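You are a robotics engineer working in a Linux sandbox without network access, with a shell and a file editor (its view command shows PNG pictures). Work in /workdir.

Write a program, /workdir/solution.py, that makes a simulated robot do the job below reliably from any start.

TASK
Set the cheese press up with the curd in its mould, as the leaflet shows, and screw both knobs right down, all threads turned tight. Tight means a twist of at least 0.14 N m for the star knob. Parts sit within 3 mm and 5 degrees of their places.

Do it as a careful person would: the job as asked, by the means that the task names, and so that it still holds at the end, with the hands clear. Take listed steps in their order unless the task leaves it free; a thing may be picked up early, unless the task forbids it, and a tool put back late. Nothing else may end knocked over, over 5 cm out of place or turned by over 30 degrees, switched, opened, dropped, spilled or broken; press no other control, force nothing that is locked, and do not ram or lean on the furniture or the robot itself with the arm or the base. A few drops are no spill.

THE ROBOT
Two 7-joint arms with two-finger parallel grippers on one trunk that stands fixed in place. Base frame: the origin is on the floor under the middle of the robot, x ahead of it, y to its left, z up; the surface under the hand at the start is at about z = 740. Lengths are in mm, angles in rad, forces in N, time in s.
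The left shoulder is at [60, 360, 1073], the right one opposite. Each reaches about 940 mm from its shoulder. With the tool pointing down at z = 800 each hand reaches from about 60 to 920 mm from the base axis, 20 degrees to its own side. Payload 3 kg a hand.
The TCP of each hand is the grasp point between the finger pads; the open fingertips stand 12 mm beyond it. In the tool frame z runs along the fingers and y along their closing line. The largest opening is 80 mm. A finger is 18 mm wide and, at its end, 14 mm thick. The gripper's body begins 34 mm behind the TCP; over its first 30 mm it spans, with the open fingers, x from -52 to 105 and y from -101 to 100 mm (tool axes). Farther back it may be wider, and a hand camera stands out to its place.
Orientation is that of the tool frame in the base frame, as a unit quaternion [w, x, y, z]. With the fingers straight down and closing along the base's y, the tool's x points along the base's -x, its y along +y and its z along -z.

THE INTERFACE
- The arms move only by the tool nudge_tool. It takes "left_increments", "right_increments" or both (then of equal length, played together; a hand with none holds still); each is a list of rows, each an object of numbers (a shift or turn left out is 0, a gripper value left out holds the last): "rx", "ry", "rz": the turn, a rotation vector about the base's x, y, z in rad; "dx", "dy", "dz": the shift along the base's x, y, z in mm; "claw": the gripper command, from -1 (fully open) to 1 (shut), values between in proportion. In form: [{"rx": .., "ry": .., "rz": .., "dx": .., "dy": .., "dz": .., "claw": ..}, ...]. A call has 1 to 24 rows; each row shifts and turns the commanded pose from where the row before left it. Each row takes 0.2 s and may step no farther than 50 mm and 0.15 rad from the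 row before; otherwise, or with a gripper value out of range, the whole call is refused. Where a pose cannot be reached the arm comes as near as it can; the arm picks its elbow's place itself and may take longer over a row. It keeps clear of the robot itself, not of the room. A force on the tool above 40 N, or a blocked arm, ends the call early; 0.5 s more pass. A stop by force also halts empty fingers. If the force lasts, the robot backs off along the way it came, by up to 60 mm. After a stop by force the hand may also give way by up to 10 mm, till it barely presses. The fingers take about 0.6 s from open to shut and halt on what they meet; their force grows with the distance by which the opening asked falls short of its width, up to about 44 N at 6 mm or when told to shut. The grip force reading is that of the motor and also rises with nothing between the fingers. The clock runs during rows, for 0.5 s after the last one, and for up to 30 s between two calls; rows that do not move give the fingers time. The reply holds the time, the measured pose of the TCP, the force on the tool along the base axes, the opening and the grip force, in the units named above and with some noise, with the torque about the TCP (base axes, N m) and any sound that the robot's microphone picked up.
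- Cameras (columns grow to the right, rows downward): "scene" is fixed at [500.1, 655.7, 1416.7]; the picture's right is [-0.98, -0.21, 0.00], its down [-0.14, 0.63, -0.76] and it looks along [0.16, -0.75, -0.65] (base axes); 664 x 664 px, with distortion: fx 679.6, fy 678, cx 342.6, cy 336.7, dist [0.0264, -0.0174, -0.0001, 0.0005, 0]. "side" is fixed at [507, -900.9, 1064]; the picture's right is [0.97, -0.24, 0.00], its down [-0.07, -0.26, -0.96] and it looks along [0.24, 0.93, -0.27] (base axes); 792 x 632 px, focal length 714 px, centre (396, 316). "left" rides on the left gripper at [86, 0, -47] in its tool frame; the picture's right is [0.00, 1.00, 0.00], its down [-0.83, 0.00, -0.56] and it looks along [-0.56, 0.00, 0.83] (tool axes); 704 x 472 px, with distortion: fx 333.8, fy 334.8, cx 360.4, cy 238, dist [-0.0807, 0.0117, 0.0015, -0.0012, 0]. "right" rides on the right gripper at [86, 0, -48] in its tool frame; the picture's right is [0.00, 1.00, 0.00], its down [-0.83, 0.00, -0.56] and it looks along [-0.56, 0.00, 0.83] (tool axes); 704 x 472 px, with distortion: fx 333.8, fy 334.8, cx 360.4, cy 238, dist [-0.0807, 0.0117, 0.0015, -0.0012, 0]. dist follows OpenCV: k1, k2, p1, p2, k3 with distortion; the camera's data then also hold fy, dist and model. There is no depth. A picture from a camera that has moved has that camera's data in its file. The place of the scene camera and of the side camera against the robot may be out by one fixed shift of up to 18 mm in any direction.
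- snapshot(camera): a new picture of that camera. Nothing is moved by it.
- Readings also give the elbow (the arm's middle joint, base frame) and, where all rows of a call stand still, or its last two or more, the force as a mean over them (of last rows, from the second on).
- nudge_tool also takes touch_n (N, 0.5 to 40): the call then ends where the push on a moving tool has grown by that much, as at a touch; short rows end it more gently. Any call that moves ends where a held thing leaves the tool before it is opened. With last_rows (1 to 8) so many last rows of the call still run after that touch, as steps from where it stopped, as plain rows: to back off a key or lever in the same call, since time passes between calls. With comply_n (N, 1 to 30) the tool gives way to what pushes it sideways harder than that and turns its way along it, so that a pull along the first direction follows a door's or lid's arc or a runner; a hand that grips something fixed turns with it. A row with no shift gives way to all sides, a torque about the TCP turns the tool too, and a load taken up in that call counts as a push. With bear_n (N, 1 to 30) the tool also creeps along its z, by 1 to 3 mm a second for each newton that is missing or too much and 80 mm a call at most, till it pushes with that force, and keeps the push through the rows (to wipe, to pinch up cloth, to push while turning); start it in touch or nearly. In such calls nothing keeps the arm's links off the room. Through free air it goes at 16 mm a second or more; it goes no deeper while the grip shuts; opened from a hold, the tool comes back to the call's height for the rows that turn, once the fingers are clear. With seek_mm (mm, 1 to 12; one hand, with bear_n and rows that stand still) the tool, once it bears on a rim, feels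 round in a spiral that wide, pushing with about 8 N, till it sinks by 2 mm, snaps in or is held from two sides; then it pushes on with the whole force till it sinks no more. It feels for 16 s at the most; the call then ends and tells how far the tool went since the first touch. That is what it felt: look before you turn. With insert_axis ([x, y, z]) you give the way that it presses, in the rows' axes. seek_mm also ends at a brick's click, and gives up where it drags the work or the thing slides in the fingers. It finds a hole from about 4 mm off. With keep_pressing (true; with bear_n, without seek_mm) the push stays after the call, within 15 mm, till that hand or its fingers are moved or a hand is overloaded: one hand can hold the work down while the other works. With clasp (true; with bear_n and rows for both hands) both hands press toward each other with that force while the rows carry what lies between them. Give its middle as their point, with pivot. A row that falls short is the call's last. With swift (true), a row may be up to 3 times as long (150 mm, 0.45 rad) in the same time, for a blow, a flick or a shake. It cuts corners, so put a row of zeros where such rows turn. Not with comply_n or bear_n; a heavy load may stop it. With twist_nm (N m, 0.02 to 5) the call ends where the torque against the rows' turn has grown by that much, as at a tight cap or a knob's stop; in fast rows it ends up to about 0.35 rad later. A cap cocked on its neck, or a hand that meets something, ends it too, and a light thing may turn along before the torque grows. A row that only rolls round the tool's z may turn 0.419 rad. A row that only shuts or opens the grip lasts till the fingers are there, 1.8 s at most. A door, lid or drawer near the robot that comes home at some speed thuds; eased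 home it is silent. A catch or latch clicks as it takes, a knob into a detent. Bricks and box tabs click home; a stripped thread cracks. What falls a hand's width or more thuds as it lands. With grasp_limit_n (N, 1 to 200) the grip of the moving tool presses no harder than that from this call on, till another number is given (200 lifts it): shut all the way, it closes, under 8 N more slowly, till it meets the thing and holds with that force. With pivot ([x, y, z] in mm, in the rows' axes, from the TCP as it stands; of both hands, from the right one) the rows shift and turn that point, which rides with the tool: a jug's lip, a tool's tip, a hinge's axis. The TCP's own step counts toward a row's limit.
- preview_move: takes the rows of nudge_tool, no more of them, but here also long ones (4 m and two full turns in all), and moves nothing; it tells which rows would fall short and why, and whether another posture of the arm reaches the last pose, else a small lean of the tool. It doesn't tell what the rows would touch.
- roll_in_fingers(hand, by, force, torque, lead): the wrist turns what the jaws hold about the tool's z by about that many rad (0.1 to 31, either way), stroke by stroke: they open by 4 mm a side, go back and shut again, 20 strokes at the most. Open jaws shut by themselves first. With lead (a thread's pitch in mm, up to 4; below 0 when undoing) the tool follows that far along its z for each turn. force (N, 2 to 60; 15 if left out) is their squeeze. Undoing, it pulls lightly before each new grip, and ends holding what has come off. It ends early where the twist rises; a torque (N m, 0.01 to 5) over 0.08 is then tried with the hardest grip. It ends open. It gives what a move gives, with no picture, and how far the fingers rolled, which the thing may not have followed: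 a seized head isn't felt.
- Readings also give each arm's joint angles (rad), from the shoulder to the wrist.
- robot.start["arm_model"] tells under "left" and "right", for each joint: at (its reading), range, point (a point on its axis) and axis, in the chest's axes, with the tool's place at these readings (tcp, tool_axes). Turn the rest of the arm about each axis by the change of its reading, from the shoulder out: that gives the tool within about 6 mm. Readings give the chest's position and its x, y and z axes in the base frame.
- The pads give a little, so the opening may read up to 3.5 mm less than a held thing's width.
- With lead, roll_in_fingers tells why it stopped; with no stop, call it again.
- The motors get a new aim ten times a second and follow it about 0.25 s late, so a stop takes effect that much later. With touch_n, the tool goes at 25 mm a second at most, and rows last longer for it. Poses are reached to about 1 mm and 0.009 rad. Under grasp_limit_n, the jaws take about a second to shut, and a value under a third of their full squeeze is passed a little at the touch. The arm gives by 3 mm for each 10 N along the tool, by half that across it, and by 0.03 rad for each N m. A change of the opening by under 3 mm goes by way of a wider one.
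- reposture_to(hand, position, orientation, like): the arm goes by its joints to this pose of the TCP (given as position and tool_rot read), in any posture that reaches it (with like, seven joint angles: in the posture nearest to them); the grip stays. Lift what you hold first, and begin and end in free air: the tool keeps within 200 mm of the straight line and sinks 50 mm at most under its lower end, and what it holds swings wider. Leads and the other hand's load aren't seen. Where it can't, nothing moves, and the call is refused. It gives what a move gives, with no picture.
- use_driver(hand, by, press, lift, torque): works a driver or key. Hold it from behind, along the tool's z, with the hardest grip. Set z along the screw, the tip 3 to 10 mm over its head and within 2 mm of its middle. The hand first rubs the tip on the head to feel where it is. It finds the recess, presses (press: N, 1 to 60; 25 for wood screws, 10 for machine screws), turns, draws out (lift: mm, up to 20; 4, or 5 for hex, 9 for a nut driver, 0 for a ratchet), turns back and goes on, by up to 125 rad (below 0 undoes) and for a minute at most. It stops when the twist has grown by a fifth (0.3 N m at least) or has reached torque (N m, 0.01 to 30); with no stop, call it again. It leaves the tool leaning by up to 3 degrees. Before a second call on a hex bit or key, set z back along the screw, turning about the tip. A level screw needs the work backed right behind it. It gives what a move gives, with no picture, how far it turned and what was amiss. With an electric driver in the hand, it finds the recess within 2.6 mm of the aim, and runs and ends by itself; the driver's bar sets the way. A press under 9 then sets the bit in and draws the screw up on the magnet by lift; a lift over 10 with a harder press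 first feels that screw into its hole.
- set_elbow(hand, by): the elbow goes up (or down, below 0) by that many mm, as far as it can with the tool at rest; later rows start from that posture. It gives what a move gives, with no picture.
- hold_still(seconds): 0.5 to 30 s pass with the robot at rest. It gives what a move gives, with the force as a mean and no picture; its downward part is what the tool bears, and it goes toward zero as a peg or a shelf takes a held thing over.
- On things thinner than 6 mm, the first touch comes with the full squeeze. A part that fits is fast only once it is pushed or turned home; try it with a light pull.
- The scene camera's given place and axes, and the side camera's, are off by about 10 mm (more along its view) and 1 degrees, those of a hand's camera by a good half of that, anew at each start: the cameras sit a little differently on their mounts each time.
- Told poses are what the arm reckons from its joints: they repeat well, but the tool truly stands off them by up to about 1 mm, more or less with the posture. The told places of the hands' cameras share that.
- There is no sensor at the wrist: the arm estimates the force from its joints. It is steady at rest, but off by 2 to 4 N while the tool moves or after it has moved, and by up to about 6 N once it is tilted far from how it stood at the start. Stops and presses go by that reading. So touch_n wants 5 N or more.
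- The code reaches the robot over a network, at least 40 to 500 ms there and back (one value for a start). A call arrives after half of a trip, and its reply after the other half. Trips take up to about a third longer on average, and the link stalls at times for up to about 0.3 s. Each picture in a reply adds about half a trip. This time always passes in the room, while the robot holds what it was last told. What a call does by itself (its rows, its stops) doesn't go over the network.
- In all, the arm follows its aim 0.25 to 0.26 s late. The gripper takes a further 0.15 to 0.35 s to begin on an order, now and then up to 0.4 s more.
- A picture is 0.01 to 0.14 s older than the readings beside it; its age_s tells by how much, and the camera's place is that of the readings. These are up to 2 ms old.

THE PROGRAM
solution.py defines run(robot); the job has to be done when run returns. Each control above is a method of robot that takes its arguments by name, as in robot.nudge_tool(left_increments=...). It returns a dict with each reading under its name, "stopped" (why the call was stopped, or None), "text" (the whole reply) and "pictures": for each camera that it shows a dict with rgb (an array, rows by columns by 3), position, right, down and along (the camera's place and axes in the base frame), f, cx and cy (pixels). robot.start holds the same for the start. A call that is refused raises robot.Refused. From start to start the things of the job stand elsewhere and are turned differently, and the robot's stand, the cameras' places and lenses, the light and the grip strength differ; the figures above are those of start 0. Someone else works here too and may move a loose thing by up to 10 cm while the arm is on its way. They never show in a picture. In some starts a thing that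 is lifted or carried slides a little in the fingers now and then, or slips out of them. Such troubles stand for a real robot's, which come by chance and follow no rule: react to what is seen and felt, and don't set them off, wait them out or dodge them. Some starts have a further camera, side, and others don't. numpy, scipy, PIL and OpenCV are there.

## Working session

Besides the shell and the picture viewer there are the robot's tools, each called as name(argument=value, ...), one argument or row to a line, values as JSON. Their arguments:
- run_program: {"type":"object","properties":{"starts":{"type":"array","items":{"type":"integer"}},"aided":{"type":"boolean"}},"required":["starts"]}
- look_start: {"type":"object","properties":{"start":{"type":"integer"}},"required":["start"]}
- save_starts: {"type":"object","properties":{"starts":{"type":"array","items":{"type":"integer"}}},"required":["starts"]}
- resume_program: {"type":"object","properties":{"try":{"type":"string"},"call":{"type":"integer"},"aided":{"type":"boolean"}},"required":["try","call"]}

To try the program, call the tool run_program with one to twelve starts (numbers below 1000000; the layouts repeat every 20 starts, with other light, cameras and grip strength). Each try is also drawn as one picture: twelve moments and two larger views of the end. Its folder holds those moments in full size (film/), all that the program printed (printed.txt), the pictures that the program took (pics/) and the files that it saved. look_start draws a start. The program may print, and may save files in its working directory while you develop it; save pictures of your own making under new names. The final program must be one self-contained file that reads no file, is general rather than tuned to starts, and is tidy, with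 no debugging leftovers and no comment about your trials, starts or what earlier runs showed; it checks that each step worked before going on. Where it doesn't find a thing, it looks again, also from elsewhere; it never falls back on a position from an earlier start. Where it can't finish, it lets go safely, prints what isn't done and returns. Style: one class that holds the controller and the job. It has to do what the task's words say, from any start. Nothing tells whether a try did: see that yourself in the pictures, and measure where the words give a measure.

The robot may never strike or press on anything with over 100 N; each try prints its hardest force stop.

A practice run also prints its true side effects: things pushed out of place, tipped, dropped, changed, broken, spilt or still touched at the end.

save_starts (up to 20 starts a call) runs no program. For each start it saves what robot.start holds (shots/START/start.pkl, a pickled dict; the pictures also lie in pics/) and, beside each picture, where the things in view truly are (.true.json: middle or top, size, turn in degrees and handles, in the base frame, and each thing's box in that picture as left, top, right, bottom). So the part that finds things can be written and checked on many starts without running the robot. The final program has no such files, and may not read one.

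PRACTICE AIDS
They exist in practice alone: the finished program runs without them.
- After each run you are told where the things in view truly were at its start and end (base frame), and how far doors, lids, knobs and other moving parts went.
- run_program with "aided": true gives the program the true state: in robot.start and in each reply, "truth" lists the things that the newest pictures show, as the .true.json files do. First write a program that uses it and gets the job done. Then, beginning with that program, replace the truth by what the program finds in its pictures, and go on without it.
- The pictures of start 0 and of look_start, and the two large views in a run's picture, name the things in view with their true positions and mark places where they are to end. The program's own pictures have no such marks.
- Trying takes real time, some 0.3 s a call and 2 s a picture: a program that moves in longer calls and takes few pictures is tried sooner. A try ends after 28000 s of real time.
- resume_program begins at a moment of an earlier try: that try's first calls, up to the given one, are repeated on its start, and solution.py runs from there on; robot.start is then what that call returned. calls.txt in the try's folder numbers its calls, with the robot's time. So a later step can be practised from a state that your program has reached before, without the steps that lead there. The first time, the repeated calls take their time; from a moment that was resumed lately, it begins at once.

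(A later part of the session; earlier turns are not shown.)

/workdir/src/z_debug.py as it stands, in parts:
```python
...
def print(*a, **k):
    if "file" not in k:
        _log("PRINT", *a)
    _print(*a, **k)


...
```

```bash
cd /workdir; cat src/d_detect.py
```

```text
# ---------------------------------------------------------------- finding things on the table

TABLE, BOARD = 740.0, 7.7
AREA = (520.0, 1040.0, -700.0, 660.0)
CELL = 1.6
PARTS = {"tray": 1, "mould": 1, "curd": 1, "follower": 1, "pusher": 1, "oak bar": 1, "spring": 2, "red bar": 1,
         "collar": 2, "knob": 2}
GROUNDS = ("base", "square board", "peg board")
ROUND = ("mould", "curd", "follower", "pusher", "spring", "collar")
EITHER_WAY_UP = ("mould", "curd", "pusher", "spring", "collar")

# Against the bare table: log brightness, log red over green, log green over blue; then how far brightness strays.
COLOURS = {
    "base": (-0.29, -0.29, -0.40, 0.35), "tray": (0.15, -0.25, -0.34, 0.7), "mould": (0.45, -0.21, -0.33, 0.4),
    "curd": (0.41, -0.17, -0.11, 0.25), "follower": (0.07, -0.63, -0.68, 0.4), "pusher": (-0.03, 0.05, 0.01, 0.3),
    "oak bar": (-0.2, 0.06, 0.04, 0.3), "spring": (-0.25, -0.63, 0.0, 0.5), "red bar": (-0.35, 0.62, -0.27, 0.4),
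    "collar": (-0.2, 0.01, 0.62, 0.6), "knob": (-0.65, -0.26, -0.38, 0.45), "square board": (0.19, -0.11, -0.12, 0.25),
    "peg board": (0.19, -0.11, -0.12, 0.25), "leaflet": (0.35, -0.21, -0.33, 0.4), "table": (0.0, 0.0, 0.0, 0.35),
}


def stance(kind, pose):
    """The pose, shifted so that the part's middle is over the origin and its lowest point is level with it."""
    shape = SHAPES[kind]
    return shift(*-carry(pose, shape.height / 2 * Z)[:2], -carry(pose, shape.skin)[:, 2].min()) @ pose


def rest(level, turns=1, span=math.pi, pose=shift(), basin=0):
    """A way to lie: with its clearest outline at that level, and tried at so many headings.
    A part comes to lie so if it is let go tipped by less than the basin, in degrees, from that pose."""
    return Record(level=level, pose=pose, basin=basin * DEG, tip=angle_between(pose[:3, 2], Z),
                  headings=(np.arange(turns) - turns // 2) * span / turns)


def fallen(kind, tip, level, turns, span=math.pi, basin=8):
    return rest(level, turns, span, stance(kind, turn(tip * DEG * Y)), basin)


# The first way is the right one; parts that have slipped from the fingers may lie in the others.
RESTS = {
    "base": [rest(22, 60)], "tray": [rest(16, 24, 2 * math.pi)], "oak bar": [rest(18, 60)], "red bar": [rest(12, 60)],
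    "mould": [rest(64, basin=32), fallen("mould", 90, 38, 18)],
    "curd": [rest(46, basin=32), fallen("curd", 90, 32, 18)],
    "follower": [rest(7, basin=72), fallen("follower", 137, 22, 24, 2 * math.pi)],
    "pusher": [rest(35, basin=32), fallen("pusher", 90, 25, 18)],
    "spring": [rest(28, basin=20), fallen("spring", 90, 9, 15)],
    "collar": [rest(9, basin=45), fallen("collar", 90, 13, 12)],
    "knob": [rest(18, 4, math.pi / 3, basin=28), fallen("knob", 45, 16, 18, 2 * math.pi, 15),
             fallen("knob", 90, 28, 18, 2 * math.pi, 16), fallen("knob", 180, 11, 4, math.pi / 3)],
    "square board": [rest(8, 30, math.pi / 2)], "peg board": [rest(8, 60)],
    "leaflet": [rest(2, 21, 0.5, shift(z=2) @ turn(-57 * DEG * Y))],
}


def log_colour(image):
    logs = np.log(np.maximum(cv2.transform(image, np.linalg.inv(OPPONENT)), 0) + 6)
    return cv2.transform(logs, np.array([[1 / 3, 1 / 3, 1 / 3], [1, -1, 0], [0, 1, -1]]))


def likeness(colour, kind):
    """From 0 to 1, how much these colours, taken against the table's, are those of the kind."""
    *mean, stray = COLOURS[kind]
    spread = 0.055 + 0.16 * math.hypot(*mean[1:])
    return np.exp(-0.5 * (((colour - np.float32(mean)) / np.float32([stray, spread, spread])) ** 2).sum(-1))


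def fingers_in(view):
    """The fingers and their pose in the camera's frame."""
    return fingers(view.opening), inverse(view.camera) @ view.tool


def beside_fingers(view):
    """A mask of the pixels that the fingers leave free."""
    mask = np.ones(view.image.shape[:2], np.uint8)
    shape, pose = fingers_in(view)
    for low, high in shape.boxes:
        corners = project(view, carry(pose, list(itertools.product(*zip(low - 1.5, high + 1.5)))))
        cv2.fillConvexPoly(mask, cv2.convexHull(corners.astype(np.int32)), 0)
    return mask


def from_above(view, height):
    """The picture redrawn on a level plane, with the weight that each cell of it deserves."""
    x, y = np.meshgrid(*[np.arange(low + 1.5 * CELL, high, 4 * CELL) for low, high in (AREA[:2], AREA[2:])])
    points = carry(inverse(view.camera), np.stack([x, y, height + 0 * x], -1))
    weight = (points[..., 2] > 0.5 * np.abs(points[..., :2]).max(-1)) * (300 / np.linalg.norm(points, axis=-1)) ** 4
    pixels, weight = (cv2.resize(a.astype(np.float32), None, fx=4, fy=4) for a in (project(view, points), weight))
    free = cv2.remap(beside_fingers(view), pixels, None, cv2.INTER_NEAREST)
    return sample(view, pixels), np.minimum(weight, 2) * cv2.erode(free, np.ones((3, 3), np.uint8))


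def table_colour(views):
    """The colour of the bare table in these pictures: the middle one of their wood colours."""
    colours = np.vstack([log_colour(image)[weight > 0.2] for image, weight in (from_above(view, TABLE) for view in views)])
    return np.median(colours[(colours[:, 1] > 0.12) & (colours[:, 2] > 0.15)], 0)


def plan_view(views, kind, height):
    """What the views agree on in a level plane: the direction of its edges, and where it has the kind's colour."""
    edges, colour, total = 0.0, 0.0, 0.02
    for view in views:
        image, weight = from_above(view, height)
        dx, dy = (cv2.Sobel(image, cv2.CV_32F, k, 1 - k) / (8 * (image[..., :1] + 30)) for k in (1, 0))
        xx, yy, xy = (dx * dx).sum(-1), (dy * dy).sum(-1), (dx * dy).sum(-1)
        edges = edges + np.stack([xx - yy, 2 * xy]) * weight / (xx + yy + 0.03 ** 2)
        colour = colour + likeness(log_colour(image) - view.table, kind) * weight
        total = total + weight
    return Record(edges=edges / total, colour=colour / total)


def stencil(points, values, half):
    grid = np.zeros((2 * half + 1, 2 * half + 1), np.float32)
    cells = np.clip(np.rint(points[:, :2] / CELL).astype(int) + half, 0, 2 * half)
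    np.add.at(grid, (cells[:, 1], cells[:, 0]), values / len(points))
    return grid


def guesses(kind, way, views, ground, count):
    """The poses at which the outline and the colour of a shape that lies that way best meet the plan view."""
    shape, pose, plan = SHAPES[kind], way.pose, plan_view(views, kind, ground + way.level)
    eye = carry(inverse(pose), 1e4 * Z)
    edges = edges_from(shape, eye)
    edges = edges[~hidden(shape, edges[:, :3], eye)]
    points, tangents, face = carry(pose, edges[:, :3]), edges[:, 3:] @ pose[:3, :3].T, carry(pose, shape.skin[::3])
    near = (np.abs(points[:, 2] - way.level) < 7) & (np.abs(tangents[:, 2]) < 0.9)
    points, tangents, face = points[near], tangents[near], face[np.abs(face[:, 2] - way.level - 19) < 21]
    reach, scores = np.linalg.norm(np.vstack([points, face])[:, :2], axis=1).max(), []
    half, plain = int(reach / CELL) + 7, kind in PARTS and way.tip > 0  # A plain outline must also stand out.

    def meeting(image, weights):
        return cv2.filter2D(image, -1, weights, borderType=cv2.BORDER_CONSTANT)

    for angle in way.headings:
        border, inside = carry(turn(angle * Z), points), stencil(carry(turn(angle * Z), face), 1.0, half)
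        double = 2 * (np.arctan2(tangents[:, 0], -tangents[:, 1]) + angle)
        outline = sum(meeting(channel, stencil(border, values, half) - plain * values.mean() * inside)
                      for channel, values in zip(plan.edges, (np.cos(double), np.sin(double))))
        filling = meeting(plan.colour, inside - 0.7 * plain * stencil(circle(reach + 8, 0), 1.0, half))
        scores.append(np.maximum(outline, 0) * np.maximum(filling, 0))
    best, found = np.max(scores, 0), []
    for _ in range(count):
        row, column = np.unravel_index(best.argmax(), best.shape)
        angle = way.headings[np.argmax([score[row, column] for score in scores])]
        place = shift(AREA[0] + CELL * column, AREA[2] + CELL * row, ground)
        found.append((float(best[row, column]), place @ turn(angle * Z) @ pose))
        cv2.circle(best, (int(column), int(row)), int(min(shape.radius, 25) / CELL) + 2, 0, -1)
    return found


def thing_sight(view, shape, pose, others=(), first=0):
    """A shape in a view, behind the fingers and other things; six parameters from the first on move it."""
    back = inverse(view.camera)
    blockers = [fingers_in(view)] + [(SHAPES[other.kind], back @ other.pose) for other in others]
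    return Record(view=view, shape=shape, blockers=blockers, depends=range(first, first + 6),
                  pose=lambda change: back @ nudged(pose, change[first:first + 6]))


def showing(views, kind, pose):
    """The views that show this thing best."""
    def distance(view):
        middle = carry(inverse(view.camera) @ pose, SHAPES[kind].height / 2 * Z)
        inside = middle[2] > 20 and in_picture(view, project(view, middle), -SHAPES[kind].radius / 2)
        return np.linalg.norm(middle) if inside else math.inf
    ranked = sorted(views, key=distance)
    return [view for view in ranked[:5] if distance(view) < min(650, 1.7 * distance(ranked[0]) + 150)]


def colour_share(sights, kind):
    """How much the visible surface of the sighted thing has the colour of its kind."""
    shares = []
    for sight in sights:
        pose, shape = sight.pose(np.zeros(6)), sight.shape
        skin = shape.skin[::len(shape.skin) // 300]
        points = carry(pose, skin[~hidden(shape, skin, inverse(pose)[:3, 3])])
        pixels = project(sight.view, points)
        keep = in_picture(sight.view, pixels) & (points[:, 2] > 20)
        for other, where in sight.blockers:
            keep &= ~hidden(other, carry(inverse(where), points), inverse(where)[:3, 3], 0.4)
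        if keep.any():
            shares.append(likeness(log_colour(sample(sight.view, pixels[None, keep]))[0] - sight.view.table, kind))
    return float(np.concatenate(shares).mean()) if shares else 0.0


def ground_under(points, others):
    """The height of the table, a board or the base's plate at these points."""
    heights = np.full(len(points), TABLE)
    for other in others:
        if other.kind in GROUNDS:
            (_, high), = SHAPES[other.kind].boxes
            inside = (np.abs(carry(inverse(other.pose), points)[:, :2]) < high[:2]).all(1)
            heights[inside] = np.maximum(heights[inside], TABLE + high[2])
    return heights


def resting(kind, way, pose, others, sway):
    """How a thing that lies that way, with its outline about where the pose has it, rests on the ground.
    Over an edge it tips as if its weight were shifted by sway."""
    seen = carry(pose @ inverse(way.pose), way.level * Z)
    level = turn(heading(pose @ inverse(way.pose)) * Z)
    skin = carry(level @ way.pose, SHAPES[kind].skin[::3])
    skin, lean = skin[skin[:, 2] < skin[:, 2].min() + 8], np.eye(4)
    lowest, slope = skin[:, 2].min(), 0 if way.tip else 0.55
    for _ in range(2):
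        foot = seen - way.level * lean[:3, 2]
        needed = ground_under(skin + foot, others) - skin[:, 2] + lowest
        plane = linprog([1, *sway], -np.c_[np.ones(len(skin)), skin[:, :2]], -needed,
                        bounds=[(None, None), (-slope, slope), (-slope, slope)]).x
        lean = turn_between(Z, [-plane[1], -plane[2], 1])
    return shift(*(seen - way.level * lean[:3, 2])[:2], plane[0]) @ lean @ level @ way.pose


def way_of(kind, pose):
    return min(RESTS[kind], key=lambda way: abs(way.pose[2, 2] - pose[2, 2]))


def leans(way, pose):
    return (pose @ inverse(way.pose))[2, 2] < 0.9995


def tray_heading(views, pose):
    """The tray's pose, turned about its axis to where its spout and its pins show best."""
    turned = [pose @ turn(angle * DEG * Z) for angle in range(-27, 28, 3)]
    fits = [fit([thing_sight(view, TRAY_MARKS, one) for view in views], [0.3, 0.3, 0.2, 0, 0, 0.03]) for one in turned]
    best = np.argmax([share for _, share in fits])
    return turned[best] @ turn(fits[best][0][5] * Z)


def settle(kind, pose, views, others=(), slack=3.0):
    """Fits a thing to the views: resting on the ground or, where that shows clearly better, leaning freely."""
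    shape, views, way, seeds = SHAPES[kind], showing(views, kind, pose), way_of(kind, pose), []
    for x, y in ((0, 0), (2, 2), (-2, 2), (-2, -2), (2, -2)) if kind in PARTS else ():
        seed = resting(kind, way, shift(-x, -y) @ pose, others, (3 * x, 3 * y))
        if all(np.abs(difference(seed, other)[2:] * (0.5, 30, 30, 0)).max() > 1 for other in seeds):
            seeds.append(seed)
    if not seeds or pose[2, 3] > seeds[0][2, 3] + 10 or leans(way, pose):
        seeds.append(pose)
    if kind == "knob" and 0 < way.tip < 3:  # On its rim it rolls like a wheel.
        seeds = [seed @ turn(angle * DEG * Z) for seed in seeds[::max(1, len(seeds) - 1)] for angle in (0, 30, 15, 45)]
    spin = 0.0 if kind in ROUND and pose[2, 2] > 0.7 else min(0.15, 2 * slack / shape.radius)
    blockers, tried = [other for other in others if other.kind == "base" or other.pose[2, 3] > TABLE + DECK], []

    def attempt(seed, rise, lean, tries, handicap):
        sights = [thing_sight(view, shape, seed, blockers) for view in views]
        change, share = fit_widely(sights, np.array([slack, slack, rise, lean, lean, spin]), tries, 0.62)
        share *= abs(angle_between(nudged(seed, change)[:3, 2], Z) - way.tip) < max(way.basin + 0.1, 0.4)
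        tried.append((share - handicap, share, nudged(seed, change)))

    for seed in seeds:
        attempt(seed, *((1.2, 0.03) if leans(way, seed) and kind in PARTS else (0.7, 0.003)), 2, 0.01 * min(len(tried), 3))
    if kind in PARTS and not way.tip and 0.3 < max(entry[1] for entry in tried) < 0.6:
        attempt(max(tried, key=lambda entry: entry[0])[2], 4, min(0.15, 9 / shape.radius), 3, 0.1)
    _, share, pose = max(tried, key=lambda entry: entry[0])
    if kind == "tray":
        pose, share = fit_standing(views, kind, tray_heading(views, pose), blockers, [1, 1, 0.5, 0.005, 0.005, 0.01], 1)
    colour = colour_share([thing_sight(view, shape, pose, blockers) for view in views], kind)
    return Record(kind=kind, pose=pose, share=share, colour=colour, score=share * math.sqrt(colour))


def sure(thing):
    return thing.share > 0.42 and thing.colour > (0.03 if thing.share > 0.6 else 0.1)


def overlap(thing, other):
    """Whether two things would stand in the same place."""
    middle = carry(inverse(other.pose) @ thing.pose, SHAPES[thing.kind].height / 2 * Z)
    if other.kind == "leaflet":
        return abs(middle[1]) < SHAPES["leaflet"].radius and middle[2] < 14
    reach = np.clip(max(SHAPES[thing.kind].radius, SHAPES[other.kind].radius), 14, 20)
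    return np.linalg.norm(middle - SHAPES[other.kind].height / 2 * Z) < reach and (thing.kind in PARTS) == (other.kind in PARTS)


def distinct(things, others):
    """The things that stand neither where an earlier one does, nor where one of the others does."""
    kept = []
    for thing in things:
        if not any(overlap(thing, other) for other in [*kept, *others]):
            kept.append(thing)
    return kept


def detect(kind, views, count, others, way=0, grounds=(0, BOARD)):
    """So many of the likeliest things of a kind that lie that way in the views, best first, apart from the others."""
    found = []
    for ground in grounds if kind in PARTS else (0,):
        found += guesses(kind, RESTS[kind][way], views, TABLE + ground, 8 if kind in PARTS else 1)
    things = []
    for likelihood, pose in sorted(found, key=lambda guess: -guess[0]):
        clear = [thing for thing in things if thing.share > 0.55 and thing.colour > 0.15]
        if len(clear) >= count or len(things) >= 8 or likelihood < (0.02 if way else 0.04):
            break
        if not any(overlap(Record(kind=kind, pose=pose), other) for other in [*clear, *others]):
            things.append(settle(kind, pose, views, others))
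    return distinct(sorted(things, key=lambda thing: -thing.score), others)[:count]


def detect_anyhow(kind, views, others):
    """The likeliest things of a kind, best first, whichever way they lie."""
    found = [thing for way in range(len(RESTS[kind])) for thing in detect(kind, views, 2, others, way, (0, BOARD, DECK))]
    return distinct(sorted(found, key=lambda thing: 0.02 * bool(way_of(kind, thing.pose).tip) - thing.share - sure(thing)), [])


def confirm(guess, views, others):
    """The thing that views from nearby show best at about the place of a guess."""
    found = [settle(guess.kind, guess.pose, views, others), *detect_anyhow(guess.kind, views, others)]
    return max((thing for thing in found if np.linalg.norm((thing.pose - guess.pose)[:2, 3]) < 60), key=lambda thing: thing.share)


def face_pins(base, views):
    """Turns the base round if its pins show better at the other side."""
    pins = model([circle(2.9, z, x, y, 1.0) for x, y in BASE_PINS for z in (DECK, DECK + 7)],
                 [(x, y, 0, 2.9, DECK, DECK + 8) for x, y in BASE_PINS])
    base.pose = max((base.pose, base.pose @ turn(math.pi * Z)), key=lambda pose: fit(
        [thing_sight(view, pins, pose) for view in showing(views, "base", pose)], [0.5, 0.5, 0.5, 0, 0, 0])[1])


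def adjust(views, mounts, things):
    """Fits the cameras' mounts and the things' poses together to all views, and gives the mounts."""
    first = {hand: 6 * k for k, hand in enumerate(mounts)}
    sights = [pad_sight(view, mounts[view.hand], first[view.hand]) for view in views]
    for place, thing in zip(itertools.count(6 * len(mounts), 6), things):
        for view in showing(views, thing.kind, thing.pose):
            def pose(change, view=view, thing=thing, place=place):
                camera = view.tool @ nudged(mounts[view.hand], change[first[view.hand]:][:6])
                return inverse(camera) @ nudged(thing.pose, change[place:place + 6])
            sights.append(Record(view=view, shape=SHAPES[thing.kind], blockers=[fingers_in(view)], pose=pose,
                                 depends=np.r_[first[view.hand] + np.arange(6), place + np.arange(6)]))
    spreads = [[1, 1, 1, 0.008, 0.008, 0.008]] * len(mounts)
    spreads += [[2, 2, 0.7, 0.002, 0.002, 0 if thing.kind in ROUND else 0.01] for thing in things]
    changes = fit(sights, np.ravel(spreads))[0].reshape(-1, 6)
    for thing, change in zip(things, changes[len(mounts):]):
        thing.pose = nudged(thing.pose, change)
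    return {hand: nudged(mounts[hand], change) for hand, change in zip(mounts, changes)}


def clasped(kind, grip):
    """A part's pose in the tool's frame as the shut pads square it: a frame between the pads, and the part in that."""
    pads = carry(inverse(grip), 5 * Z)
    middle = np.array([pads[0] * kind.endswith("bar"), 0, pads[2]])
    frame, axis = shift(*carry(grip, middle)), unit(grip[:3, 2] * (1, 0, 1))
    frame[:3, :3] = np.c_[np.cross(Y, axis), Y, axis]
    frame[1, 3] = math.copysign(50.5, frame[1, 3]) if kind == "tray" else 0
    spin = heading(inverse(frame) @ grip)
    if kind.endswith("bar"):
        spin = math.pi * round(spin / math.pi)
    return frame, turn(spin * Z) @ shift(*-middle)


def fit_held(view, kind, grip):
    """A held part's pose in the tool's frame and how well it shows there: as it was, unless it has clearly slid."""
    shape = COIL if kind == "spring" else SHAPES[kind]
    squash = np.diag([1, min(1, (view.opening - 0.5) / 54.2) if kind == "curd" else 1, 1, 1])
    spin = {"tray": 0.03, "knob": 0.1, "spring": 0.5}.get(kind, 0.0 if kind in ROUND else 0.006)
    spread = np.array([1.0, 0.4, 1.0, 0.03 if kind == "tray" else 0.008, 0.025, spin])

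    def attempt(grip, wider, tries):
        frame, local = clasped(kind, grip)
        seen = inverse(view.camera) @ view.tool @ frame
        sight = Record(view=view, shape=shape, blockers=[fingers_in(view)], depends=range(6),
                       pose=lambda change: seen @ nudged(np.eye(4), change) @ squash @ local)
        change, share = fit_widely([sight], spread * (wider, 1, wider, 1, wider, 1), tries, 1.0, 7 + 2 * wider)
        return frame @ nudged(np.eye(4), change) @ local, share

    def best(wider, tries):
        grips = [grip @ turn(k * math.pi / 3 * Z) for k in range(6 if kind == "spring" else 1)]
        found = max((attempt(one, wider, tries // len(grips) + 1) for one in grips), key=lambda entry: entry[1])
        if kind == "tray":
            found = inverse(view.tool) @ tray_heading([view], view.tool @ found[0]), found[1]
        return attempt(found[0], 1, 1) if kind == "tray" or wider > 1 else found

    steady, slid = best(1, 1), best(5, 30)
    found, share = slid if slid[1] > steady[1] + 0.05 else steady
    return found @ turn(-heading(inverse(grip) @ found) * (kind in ROUND) * Z), share


def fit_standing(views, kind, pose, others, spread, tries=3, enough=0.5):
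    """A thing's pose near the given one, behind the others and what the hand held, and how well it shows there."""
    sights = [thing_sight(view, SHAPES[kind], pose, [*others, *view.load]) for view in views]
    change, share = fit_widely(sights, np.array(spread, float), tries, enough, 12 if tries > 1 else 0)
    return nudged(pose, change), share


def in_sight(views, thing, others):
    """Whether enough of a thing's edges would show in these views to fit it."""
    sights = [thing_sight(view, SHAPES[thing.kind], thing.pose, [*others, *view.load]) for view in views]
    traced = linearise(sights, np.zeros(6), 5)
    return traced is not None and len(traced.places) >= 20


def fit_rod_tops(views, base, rods):
    """The base's pose, shifted so that the tops of these rods are just where the views show them."""
    sights = []
    for view, x in itertools.product(views, rods):
        sights.append(thing_sight(view, SHAPES["rod top"], base, view.load))
        sights[-1].pose = lambda change, pose=sights[-1].pose, x=x: pose(change) @ shift(x)
    change, share = fit(sights, [0.7, 0.7, 0.5, 0, 0, 0.003 * (len(rods) - 1)])
    return nudged(base, change), share
```

```bash
cd /workdir; grep -n "curd" runs/018_start99/log.txt | head -40; echo; awk '/== \(.curd/{f=1} f{print; n++} n>45{exit}' runs/018_start99/log.txt | cut -c1-220
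```

```text
16:[37]     settle curd n8 [674.7 375.2 749.2] h-0.0 t0.2 0.42 0.59
17:[37]     settle curd n8 [674.7 375.2 749.1] h-0.0 t0.2 0.42 0.59
18:[37]     settle curd n8 [ 642.4 -333.2  747.2] h0.0 t0.1 0.13 0.52
19:[37]     settle curd n8 [ 642.1 -304.9  748.1] h-0.0 t0.1 0.14 0.54
20:[37]     settle curd n8 [ 642.4 -333.   747.2] h-0.0 t0.1 0.14 0.48
21:[37]     settle curd n8 [ 816.2 -345.4  746.8] h-0.0 t0.1 0.13 0.40
22:[37]     settle curd n8 [ 827.  -343.6  748.2] h-0.0 t0.0 0.14 0.45
23:[37]     settle curd n8 [646.7 225.3 747.9] h0.0 t0.1 0.20 0.49
42:[37]     curd [674.7 375.2 749.2] h-0.0 t0.2 0.42 0.59
103:[102] == ('curd', 0) held=False t=202.3 cpu=69
104:[102]     plan_move curd left cost 2.9 lean 6 open 74 spot None
105:[109]     settle curd n1 [675.8 376.7 748.3] h-0.0 t0.1 0.56 0.47
106:[109]     fit_standing curd n1 0.56 [0. 0. 0.][ 0. -0. -0.]
107:[112]     settle curd n2 [675.7 376.6 748.1] h-0.0 t0.1 0.55 0.40
108:[112]     fit_standing curd n1 0.55 [-0. -0. -0.][ 0. -0.  0.]
110:[118]     fit_held curd 0.56 [-0.77  0.01  0.91][0.  0.2 0. ]
111:[118] == ('curd', 0) held=True t=233.5 cpu=72
115:[121] == ('curd', 0) held=True t=241.5 cpu=72
117:[123] PRINT Setback: the curd is not where it was
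118:[123] == ('curd', 0) held=False t=244.3 cpu=72
119:[123]   search curd
120:[140]     settle curd n4 [ 808.5 -148.2  746.1] h0.0 t13.4 0.23 0.29
121:[140]     settle curd n4 [ 811.3 -164.   749.9] h-0.1 t22.8 0.22 0.41
122:[140]     settle curd n4 [ 818.8 -146.3  748.4] h0.0 t0.1 0.27 0.47
123:[140]     settle curd n4 [ 647.5 -156.7  747.4] h-0.1 t18.6 0.25 0.46
124:[140]     settle curd n4 [ 820.5 -174.9  747.3] h-0.0 t0.0 0.24 0.70
125:[140]     settle curd n4 [ 648.6 -145.7  748. ] h-0.0 t0.1 0.21 0.49
126:[140]     settle curd n4 [ 649.5 -129.9  762. ] h-0.0 t0.0 0.21 0.45
127:[140]     settle curd n4 [ 820.4 -165.3  747.4] h0.0 t0.1 0.24 0.61
128:[140]     settle curd n4 [ 795.4 -144.2  774.3] h166.0 t90.1 0.28 0.52
129:[140]     settle curd n4 [ 813.3 -163.7  775.6] h0.1 t90.0 0.36 0.59
130:[140]     settle curd n4 [ 813.8 -163.8  775.2] h-0.3 t90.0 0.35 0.58
131:[140]     settle curd n4 [ 649.4 -117.7  774.6] h89.1 t90.0 0.26 0.51
132:[140]     settle curd n4 [ 648.6 -135.4  773.9] h90.4 t90.0 0.27 0.62
133:[140]     settle curd n4 [ 648.6 -134.6  774.1] h-89.6 t90.0 0.27 0.61
134:[140]     settle curd n4 [ 707.9 -157.8  773.9] h-9.1 t89.9 0.32 0.63
135:[140]     settle curd n4 [ 707.  -149.8  773.3] h170.6 t90.1 0.27 0.54
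136:[140]     sure curd [ 820.5 -174.9  747.3] h-0.0 t0.0 0.24 0.70 False
137:[140]     sure curd [ 818.8 -146.3  748.4] h0.0 t0.1 0.27 0.47 False
138:[140]     sure curd [ 813.3 -163.7  775.6] h0.1 t90.0 0.36 0.59 False

[102] == ('curd', 0) held=False t=202.3 cpu=69
[102]     plan_move curd left cost 2.9 lean 6 open 74 spot None
[109]     settle curd n1 [675.8 376.7 748.3] h-0.0 t0.1 0.56 0.47
[109]     fit_standing curd n1 0.56 [0. 0. 0.][ 0. -0. -0.]
[112]     settle curd n2 [675.7 376.6 748.1] h-0.0 t0.1 0.55 0.40
[112]     fit_standing curd n1 0.55 [-0. -0. -0.][ 0. -0.  0.]
[115]     shut w 47.0 g 3.9
[118]     fit_held curd 0.56 [-0.77  0.01  0.91][0.  0.2 0. ]
[118] == ('curd', 0) held=True t=233.5 cpu=72
[119]   insert
[121]   ! nudge_tool stopped in row 15 (left hand): the held thing left the tool; the commanded pose is now the measured one ['heard: thud, thud'] [742.8, 205.7, 947.7] F [0.0, 1.0, -1.1] w 35.5
[121] PRINT Setback: the left arm was stopped: stopped in row 15 (left hand): the held thing left the tool; the commanded pose is now the measured one
[121] == ('curd', 0) held=True t=241.5 cpu=72
[122]     let go [167.7  98.9 169.3] h-142.6 t3.1 F [-0.6, 0.3, 0.1]
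[123] PRINT Setback: the curd is not where it was
[123] == ('curd', 0) held=False t=244.3 cpu=72
[123]   search curd
[140]     settle curd n4 [ 808.5 -148.2  746.1] h0.0 t13.4 0.23 0.29
[140]     settle curd n4 [ 811.3 -164.   749.9] h-0.1 t22.8 0.22 0.41
[140]     settle curd n4 [ 818.8 -146.3  748.4] h0.0 t0.1 0.27 0.47
[140]     settle curd n4 [ 647.5 -156.7  747.4] h-0.1 t18.6 0.25 0.46
[140]     settle curd n4 [ 820.5 -174.9  747.3] h-0.0 t0.0 0.24 0.70
[140]     settle curd n4 [ 648.6 -145.7  748. ] h-0.0 t0.1 0.21 0.49
[140]     settle curd n4 [ 649.5 -129.9  762. ] h-0.0 t0.0 0.21 0.45
[140]     settle curd n4 [ 820.4 -165.3  747.4] h0.0 t0.1 0.24 0.61
[140]     settle curd n4 [ 795.4 -144.2  774.3] h166.0 t90.1 0.28 0.52
[140]     settle curd n4 [ 813.3 -163.7  775.6] h0.1 t90.0 0.36 0.59
[140]     settle curd n4 [ 813.8 -163.8  775.2] h-0.3 t90.0 0.35 0.58
[140]     settle curd n4 [ 649.4 -117.7  774.6] h89.1 t90.0 0.26 0.51
[140]     settle curd n4 [ 648.6 -135.4  773.9] h90.4 t90.0 0.27 0.62
[140]     settle curd n4 [ 648.6 -134.6  774.1] h-89.6 t90.0 0.27 0.61
[140]     settle curd n4 [ 707.9 -157.8  773.9] h-9.1 t89.9 0.32 0.63
[140]     settle curd n4 [ 707.  -149.8  773.3] h170.6 t90.1 0.27 0.54
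[140]     sure curd [ 820.5 -174.9  747.3] h-0.0 t0.0 0.24 0.70 False
[140]     sure curd [ 818.8 -146.3  748.4] h0.0 t0.1 0.27 0.47 False
[140]     sure curd [ 813.3 -163.7  775.6] h0.1 t90.0 0.36 0.59 False
[140]     sure curd [ 707.9 -157.8  773.9] h-9.1 t89.9 0.32 0.63 False
[140]     detect_anyhow curd n4 [ 813.3 -163.7  775.6] h0.1 t90.0 0.36 0.59; [ 707.9 -157.8  773.9] h-9.1 t89.9 0.32 0.63; [ 818.8 -146.3  748.4] h0.0 t0.1 0.27 0.47; [ 820.5 -174.9  747.3] h-0.0 t0.0 0.24 0.70
[158]     settle curd n8 [ 648.2 -342.1  747.4] h-0.0 t0.1 0.12 0.62
[158]     settle curd n8 [ 647.9 -344.9  746.8] h0.0 t0.1 0.13 0.61
[158]     settle curd n8 [652.8 214.9 761.9] h0.0 t0.1 0.16 0.58
[158]     settle curd n8 [ 648.2 -313.1  748.2] h0.0 t0.1 0.15 0.66
[158]     settle curd n8 [ 648.1 -313.5  747.8] h0.0 t0.1 0.15 0.66
[158]     settle curd n8 [652.6 211.5 747.1] h-0.0 t0.1 0.15 0.61
[158]     settle curd n8 [652.6 211.8 747.2] h0.0 t0.1 0.15 0.61
[158]     settle curd n8 [652.8 377.8 747.7] h0.0 t0.0 0.18 0.57
```

```bash
cd /workdir; python3 - <<'E'
import glob,re
for f in sorted(glob.glob('runs/01[0-9]_start*/log.txt')):
    if '015_' in f: continue
    cur=None;n=0;shut=None
    for l in open(f):
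        m=re.match(r"\[(\d+)\] == \('([\w ]+)'",l)
        if m: cur=m.group(2)
        if 'shut w' in l: shut=l.strip()
        if 'left the tool' in l and '!' in l:
            print(f.split('/')[1],cur,'|',shut,'|',re.sub(r'the held thing left the tool; the commanded pose is now the measured one','',l.strip())[:170])
E
```

```text
011_start40 tray | [77]     shut w 3.8 g 24.7 | [83]   ! nudge_tool stopped in row 1 (left hand):  [] [807.2, 262.9, 854.8] F [-1.3, -0.8, 1.6] w 0.0
011_start46 knob | [650]     shut w 34.3 g 15.5 | [651]   ! nudge_tool stopped in row 13 (right hand):  [] [734.0, -51.3, 949.0] F [5.6, 5.5, -2.1] w 0.0
011_start47 curd | [113]     shut w 48.6 g 4.1 | [114]   ! nudge_tool stopped in row 4 (left hand):  [] [674.7, 427.3, 819.5] F [0.3, 0.4, -1.1] w 46.0
012_start46 end | [115]     shut w 31.5 g 15.2 | [116]   ! nudge_tool stopped in row 9 (right hand):  [] [767.6, -159.3, 953.4] F [4.1, 0.6, -0.2] w 0.0
012_start49 end | [106]     shut w 32.8 g 14.1 | [107]   ! nudge_tool stopped in row 7 (right hand):  [] [718.7, -125.3, 948.8] F [5.6, 1.2, -2.1] w 7.8
012_start49 end | [110]     shut w 26.8 g 13.6 | [111]   ! nudge_tool stopped in row 5 (right hand):  [] [721.1, -138.7, 951.6] F [5.4, -0.1, -1.4] w 0.0
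014_start61 curd | [84]     shut w 63.0 g 34.5 | [115]   ! nudge_tool stopped in row 1 (left hand):  [] [571.2, 250.9, 787.7] F [-0.6, 0.6, 1.3] w 51.1
014_start61 curd | [115]     shut w 51.1 g 2.4 | [116]   ! nudge_tool stopped in row 4 (left hand):  [] [571.2, 251.3, 812.1] F [1.0, 1.3, 0.8] w 38.5
014_start61 curd | [146]     shut w 49.7 g 5.2 | [147]   ! nudge_tool stopped in row 4 (left hand):  [] [569.6, 250.3, 813.2] F [0.6, 0.0, 0.4] w 38.0
014_start62 curd | [117]     shut w 49.0 g 4.1 | [118]   ! nudge_tool stopped in row 4 (left hand):  [] [682.2, 342.1, 820.1] F [-1.6, 1.6, 0.7] w 38.8
014_start62 knob | [644]     shut w 34.2 g 29.8 | [645]   ! nudge_tool stopped in row 4 (right hand):  [] [649.6, -396.2, 790.9] F [1.7, -3.2, -1.3] w 0.0
014_start66 pusher | [280]     shut w 7.6 g 28.1 | [282]   ! nudge_tool stopped in row 15 (right hand):  [] [601.3, -135.3, 958.1] F [1.0, 0.0, -1.2] w 0.0
014_start68 tray | [50]     shut w 2.1 g 32.8 | [51]   ! nudge_tool stopped in row 4 (left hand):  [] [634.9, 216.2, 796.3] F [0.9, -1.2, 0.6] w 0.0
014_start68 tray | [81]     shut w 2.1 g 33.1 | [82]   ! nudge_tool stopped in row 4 (left hand):  [] [638.5, 217.0, 795.8] F [0.1, -0.4, 1.4] w 0.0
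014_start68 tray | [112]     shut w 2.1 g 33.0 | [113]   ! nudge_tool stopped in row 4 (left hand):  [] [633.9, 219.9, 797.6] F [-1.3, -1.0, 1.5] w 0.0
014_start68 tray | [143]     shut w 2.3 g 32.7 | [144]   ! nudge_tool stopped in row 4 (left hand):  [] [637.7, 219.8, 797.9] F [-1.5, 0.0, 0.3] w 0.0
014_start71 tray | [51]     shut w 4.2 g 25.9 | [57]   ! nudge_tool stopped in row 2 (left hand):  [] [871.8, 322.4, 858.5] F [-0.2, 2.9, -0.8] w 0.0
014_start71 tray | [118]     shut w 2.6 g 25.7 | [124]   ! nudge_tool stopped in row 12 (right hand):  [] [685.0, -68.7, 973.9] F [0.5, 0.1, -1.3] w 0.0
014_start71 spring | [487]     shut w 15.3 g 26.2 | [493]   ! nudge_tool stopped in row 3 (right hand):  [] [857.1, -218.6, 868.4] F [-0.1, -0.4, -1.8] w 0.0
014_start74 curd | [113]     shut w 49.4 g 4.4 | [114]   ! nudge_tool stopped in row 4 (left hand):  [] [649.0, 522.7, 821.0] F [0.0, 0.2, 0.9] w 39.1
014_start74 collar | [473]     shut w 20.4 g 34.0 | [480]   ! nudge_tool stopped in row 14 (right hand):  ['heard: thud'] [758.6, 133.2, 972.3] F [-1.0, -1.8, 0.0] w 0.0
014_start77 curd | [173]     shut w 49.3 g 4.3 | [174]   ! nudge_tool stopped in row 4 (left hand):  [] [576.2, 270.2, 813.0] F [0.1, 0.6, 0.3] w 39.6
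014_start77 curd | [204]     shut w 49.7 g 3.9 | [205]   ! nudge_tool stopped in row 4 (left hand):  [] [575.8, 269.8, 807.3] F [-0.4, -0.1, 0.2] w 47.2
014_start78 end | [669]     shut w 34.5 g 18.1 | [675]   ! nudge_tool stopped in row 1 (left hand):  [] [602.2, -87.9, 950.0] F [0.9, 0.6, -1.4] w 34.6
014_start79 curd | [113]     shut w 50.1 g 7.8 | [114]   ! nudge_tool stopped in row 4 (left hand):  [] [677.0, 375.7, 820.9] F [0.5, 0.6, -1.4] w 35.3
018_start87 oak bar | [210]     shut w 39.6 g 44.1 | [215]   ! nudge_tool stopped in row 5 (right hand):  [] [791.6, -161.1, 929.0] F [0.7, -2.7, -1.3] w 0.0
018_start87 red bar | [452]     shut w 23.5 g 44.1 | [458]   ! nudge_tool stopped in row 9 (right hand):  [] [680.6, -112.3, 813.4] F [-1.8, 0.9, -1.7] w 0.0
018_start91 tray | [115]     shut w 63.5 g 39.4 | [121]   ! nudge_tool stopped in row 24 (left hand):  ['heard: thud'] [754.6, 153.5, 899.5] F [-2.9, -0.4, 0.6] w 0.0
018_start93 red bar | [316]     shut w 23.5 g 32.4 | [322]   ! nudge_tool stopped in row 2 (right hand):  [] [571.9, 33.5, 858.9] F [-2.2, 0.0, 2.6] w 0.0
018_start99 curd | [115]     shut w 47.0 g 3.9 | [121]   ! nudge_tool stopped in row 15 (left hand):  ['heard: thud, thud'] [742.8, 205.7, 947.7] F [0.0, 1.0, -1.1] w 35.5
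```

```bash
cd /workdir; ls runs/018_start99; sed -n 112,125p runs/018_start99/calls.txt | cut -c1-250; cat runs/018_start99/printed.txt | head -5
```

```text
bare.png
calls.txt
film
film.png
log.txt
looks.pkl
pics
printed.txt
solution.py
112 220.3 s snapshot
113 223.4 s nudge_tool
114 227.0 s nudge_tool
115 230.7 s hold_still
116 232.3 s nudge_tool
117 233.5 s hold_still
118 233.8 s snapshot
119 236.2 s hold_still
120 237.8 s nudge_tool
121 241.5 s nudge_tool
122 242.7 s hold_still
123 244.3 s nudge_tool
124 245.6 s nudge_tool
125 250.6 s nudge_tool
Setback: the left arm was stopped: stopped in row 15 (left hand): the held thing left the tool; the commanded pose is now the measured one
Setback: the curd is not where it was
Setback: the curd is nowhere to be seen
Setback: the curd is nowhere to be seen
Setback: the curd is nowhere to be seen
```

```bash
cd /workdir; awk '/== \(.mould/{f=1} f{print; n++} n>95{exit}' runs/018_start83/log.txt | cut -c1-200
```

```text
[102] == ('mould', 0) held=False t=216.3 cpu=65
[102]     plan_move mould left cost 4.0 lean -0 open 80 spot [ 630. -140.  740.] h0.0 t0.0
[111]     settle mould n1 [766.1 143.1 748.3] h0.0 t0.2 0.69 0.61
[111]     fit_standing mould n1 0.69 [0. 0. 0.][0. 0. 0.]
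[114]     settle mould n2 [766.2 143.1 748.4] h0.0 t0.1 0.68 0.63
[114]     fit_standing mould n1 0.68 [0. 0. 0.][-0.  0.  0.]
[116]     shut w 62.8 g 41.8
[119]     fit_held mould 0.62 [-0.14  0.15  0.15][-0.1 -0.1 -0. ]
[119] == ('mould', 0) held=True t=248.6 cpu=69
[120]   put_aside
[125]     fit_held mould 0.71 [ 0.07  0.04 -0.14][-0.  -0.1 -0. ]
[126]     let go [  39.1 -142.4    0.2] h48.2 t0.1 F [-0.5, -1.9, 0.1]
[128] == ('mould', 0) held=False t=267.6 cpu=71
[128]     plan_move mould right cost 0.0 lean -0 open 80 spot None
[137]     settle mould n1 [ 629.6 -140.4  740.1] h-40.1 t0.2 0.69 0.56
[137]     fit_standing mould n1 0.69 [ 0. -0.  0.][0. 0. 0.]
[140]     settle mould n2 [ 629.6 -140.2  740. ] h-40.1 t0.1 0.65 0.57
[140]     fit_standing mould n1 0.68 [-0.  0. -0.][-0. -0.  0.]
[142]     shut w 63.1 g 42.3
[145]     fit_held mould 0.75 [-0.21 -0.19 -0.38][ 0.2 -0.2  0. ]
[145] == ('mould', 0) held=True t=300.5 cpu=73
[146]   insert
[150]     fit_held mould 0.70 [-0.07  0.01  0.09][-0.1  0.1 -0. ]
[150]     fit_standing base n1 0.76 [0.08 0.73 0.06][-0.  -0.  -0.3]
[150]     fit_standing tray n1 0.78 [ 0.34 -0.18 -0.09][-0.   0.   0.4]
[153]     fit_held mould 0.76 [ 0.01  0.01 -0.  ][-0.  0.  0.]
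[153]     fit_standing base n2 0.74 [-0.14 -0.02 -0.1 ][-0. -0.  0.]
[153]     fit_standing tray n2 0.77 [0.   0.01 0.07][ 0.  0. -0.]
[156]     fit_held mould 0.75 [ 0.02  0.04 -0.03][-0. -0. -0.]
[156]     fit_standing base n3 0.74 [ 0.02  0.08 -0.09][0. 0. 0.]
[156]     fit_standing tray n3 0.76 [-0.04 -0.05  0.12][ 0.  0. -0.]
[158]     let go [-0.5  0.5 28.3] h100.0 t0.2 F [0.0, -0.5, -1.1]
[159]   check_seated
[162]     fit_standing base n1 0.75 [ 0.25  0.11 -0.22][ 0.1  0.  -0. ]
[162]     fit_standing mould n1 0.58 [-0.3  -0.29  0.27][ 0.1 -0.  -0. ]
[162]     fit_standing mould n1 0.58 [-0.31 -0.29  0.27][ 0.1 -0.  -0. ]
[162]     fit_standing mould n1 0.58 [-0.31 -0.3  -2.88][ 0.1 -0.  -0. ]
[162]     fit_standing mould n1 0.58 [-0.31 -0.29 -6.03][ 0.1 -0.  -0. ]
[162] == ('curd', 0) held=False t=327.7 cpu=77
[162]     plan_move curd left cost 6.5 lean -0 open 74 spot [ 630. -120.  740.] h0.0 t0.0
[171]     settle curd n1 [567.7 303.8 740.8] h0.0 t0.0 0.70 0.42
[171]     fit_standing curd n1 0.70 [0. 0. 0.][-0. -0. -0.]
[174]     settle curd n2 [567.9 303.8 740.7] h0.0 t0.1 0.66 0.35
[174]     fit_standing curd n1 0.63 [0. 0. 0.][-0.  0.  0.]
[177]     shut w 46.9 g 3.0
[180]     fit_held curd 0.74 [-0.53 -0.1   0.94][ 0.1  0.2 -0. ]
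[180] == ('curd', 0) held=True t=364.3 cpu=81
[181]   put_aside
[186]     fit_held curd 0.74 [ 0.01  0.04 -0.03][-0. -0.  0.]
[187]     let go [  20.5 -141.9   -0.1] h58.6 t0.2 F [0.9, -1.8, -1.0]
[189] == ('curd', 0) held=False t=382.9 cpu=82
[189]     plan_move curd right cost 2.5 lean -0 open 74 spot None
[199]     settle curd n1 [ 631.3 -116.4  739.9] h-30.0 t0.1 0.22 0.00
[199] PRINT Setback: the curd is not where it was
[199] == ('curd', 0) held=False t=406.1 cpu=83
[199]   search curd
[216]     settle curd n4 [618.4 -56.7 740.8] h-0.0 t0.1 0.65 0.67
[216]     settle curd n4 [618.4 -56.7 740.8] h-0.0 t0.1 0.65 0.67
[216]     settle curd n4 [614.  -36.8 768.7] h-76.6 t89.8 0.36 0.56
[216]     settle curd n4 [615.3 -35.5 767.7] h-81.6 t89.9 0.36 0.58
[216]     settle curd n4 [614.1 -36.9 768.8] h-76.6 t89.9 0.36 0.57
[216]     settle curd n4 [785.7  85.  774.2] h-179.0 t90.0 0.28 0.52
[216]     settle curd n4 [797.   94.8 774.7] h-1.5 t90.0 0.29 0.59
[216]     settle curd n4 [802.8  94.7 774.7] h178.2 t90.0 0.27 0.55
[216]     settle curd n4 [647.  122.8 774.4] h-92.1 t90.0 0.19 0.53
[216]     settle curd n4 [647.2 117.4 774.7] h-92.2 t90.0 0.20 0.51
[216]     sure curd [618.4 -56.7 740.8] h-0.0 t0.1 0.65 0.67 True
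[216]     sure curd [615.3 -35.5 767.7] h-81.6 t89.9 0.36 0.58 False
[216]     sure curd [797.   94.8 774.7] h-1.5 t90.0 0.29 0.59 False
[216]     detect_anyhow curd n4 [618.4 -56.7 740.8] h-0.0 t0.1 0.65 0.67; [797.   94.8 774.7] h-1.5 t90.0 0.29 0.59
[223]   reposture right [ 0.1   0.59  0.43  1.88 -0.34  0.75 -0.48] -> [ 0.48  0.54  0.02  1.89 -0.01  0.72 -0.69] want [ 0.5   0.54  0.    1.89  0.    0.72 -0.7 ] dt 1.6 [ 0.52 -0.21 -0.4 ]
[225]     settle curd n2 [618.1 -56.7 740.3] h-0.0 t0.1 0.67 0.39
[225]     settle curd n2 [618.1 -56.7 740.3] h0.0 t0.1 0.67 0.39
[225]     settle curd n2 [ 621.4 -216.7  740.1] h-0.0 t0.1 0.23 0.13
[225]     settle curd n2 [ 620.7 -208.8  740.5] h0.0 t0.1 0.22 0.11
[225]     settle curd n2 [ 610.  -187.3  762.1] h-0.0 t0.1 0.21 0.14
[225]     settle curd n2 [629.4  57.1 739.4] h-0.0 t0.1 0.14 0.20
[225]     settle curd n2 [607.5 -75.  762. ] h0.0 t0.1 0.19 0.19
[225]     settle curd n2 [595.  -52.9 763.8] h0.0 t0.1 0.19 0.20
[225]     settle curd n2 [ 648.1 -217.6  739.9] h-0.0 t0.0 0.18 0.20
[225]     settle curd n2 [617.9 -35.3 767.2] h-80.9 t90.0 0.20 0.43
[225]     settle curd n2 [594.4 -48.8 765.7] h162.9 t90.2 0.29 0.42
[225]     settle curd n2 [603.5 -45.  789.7] h-71.1 t89.8 0.21 0.29
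[225]     settle curd n2 [ 608.3 -217.1  791.2] h-2.8 t89.9 0.20 0.27
[225]     settle curd n2 [ 633.  -221.7  775.3] h-90.1 t90.0 0.29 0.23
[225]     settle curd n2 [ 629.4 -208.2  775.2] h-85.2 t90.0 0.22 0.23
[225]     settle curd n2 [643.1 144.4 789. ] h91.0 t90.1 0.22 0.50
[225]     settle curd n2 [642.4 113.6 774.9] h85.6 t90.0 0.15 0.48
[225]     sure curd [618.1 -56.7 740.3] h0.0 t0.1 0.67 0.39 True
[225]     sure curd [595.  -52.9 763.8] h0.0 t0.1 0.19 0.20 False
[225]     sure curd [594.4 -48.8 765.7] h162.9 t90.2 0.29 0.42 False
[225]     sure curd [643.1 144.4 789. ] h91.0 t90.1 0.22 0.50 False
[225]     detect_anyhow curd n2 [618.1 -56.7 740.3] h0.0 t0.1 0.67 0.39; [643.1 144.4 789. ] h91.0 t90.1 0.22 0.50; [595.  -52.9 763.8] h0.0 t0.1 0.19 0.20
[225]     confirm curd [618.1 -56.7 740.3] h-0.0 t0.1 0.67 0.39
[225]     sure curd [618.1 -56.7 740.3] h-0.0 t0.1 0.67 0.39 True
[225] == ('curd', 0) held=False t=451.2 cpu=97
```

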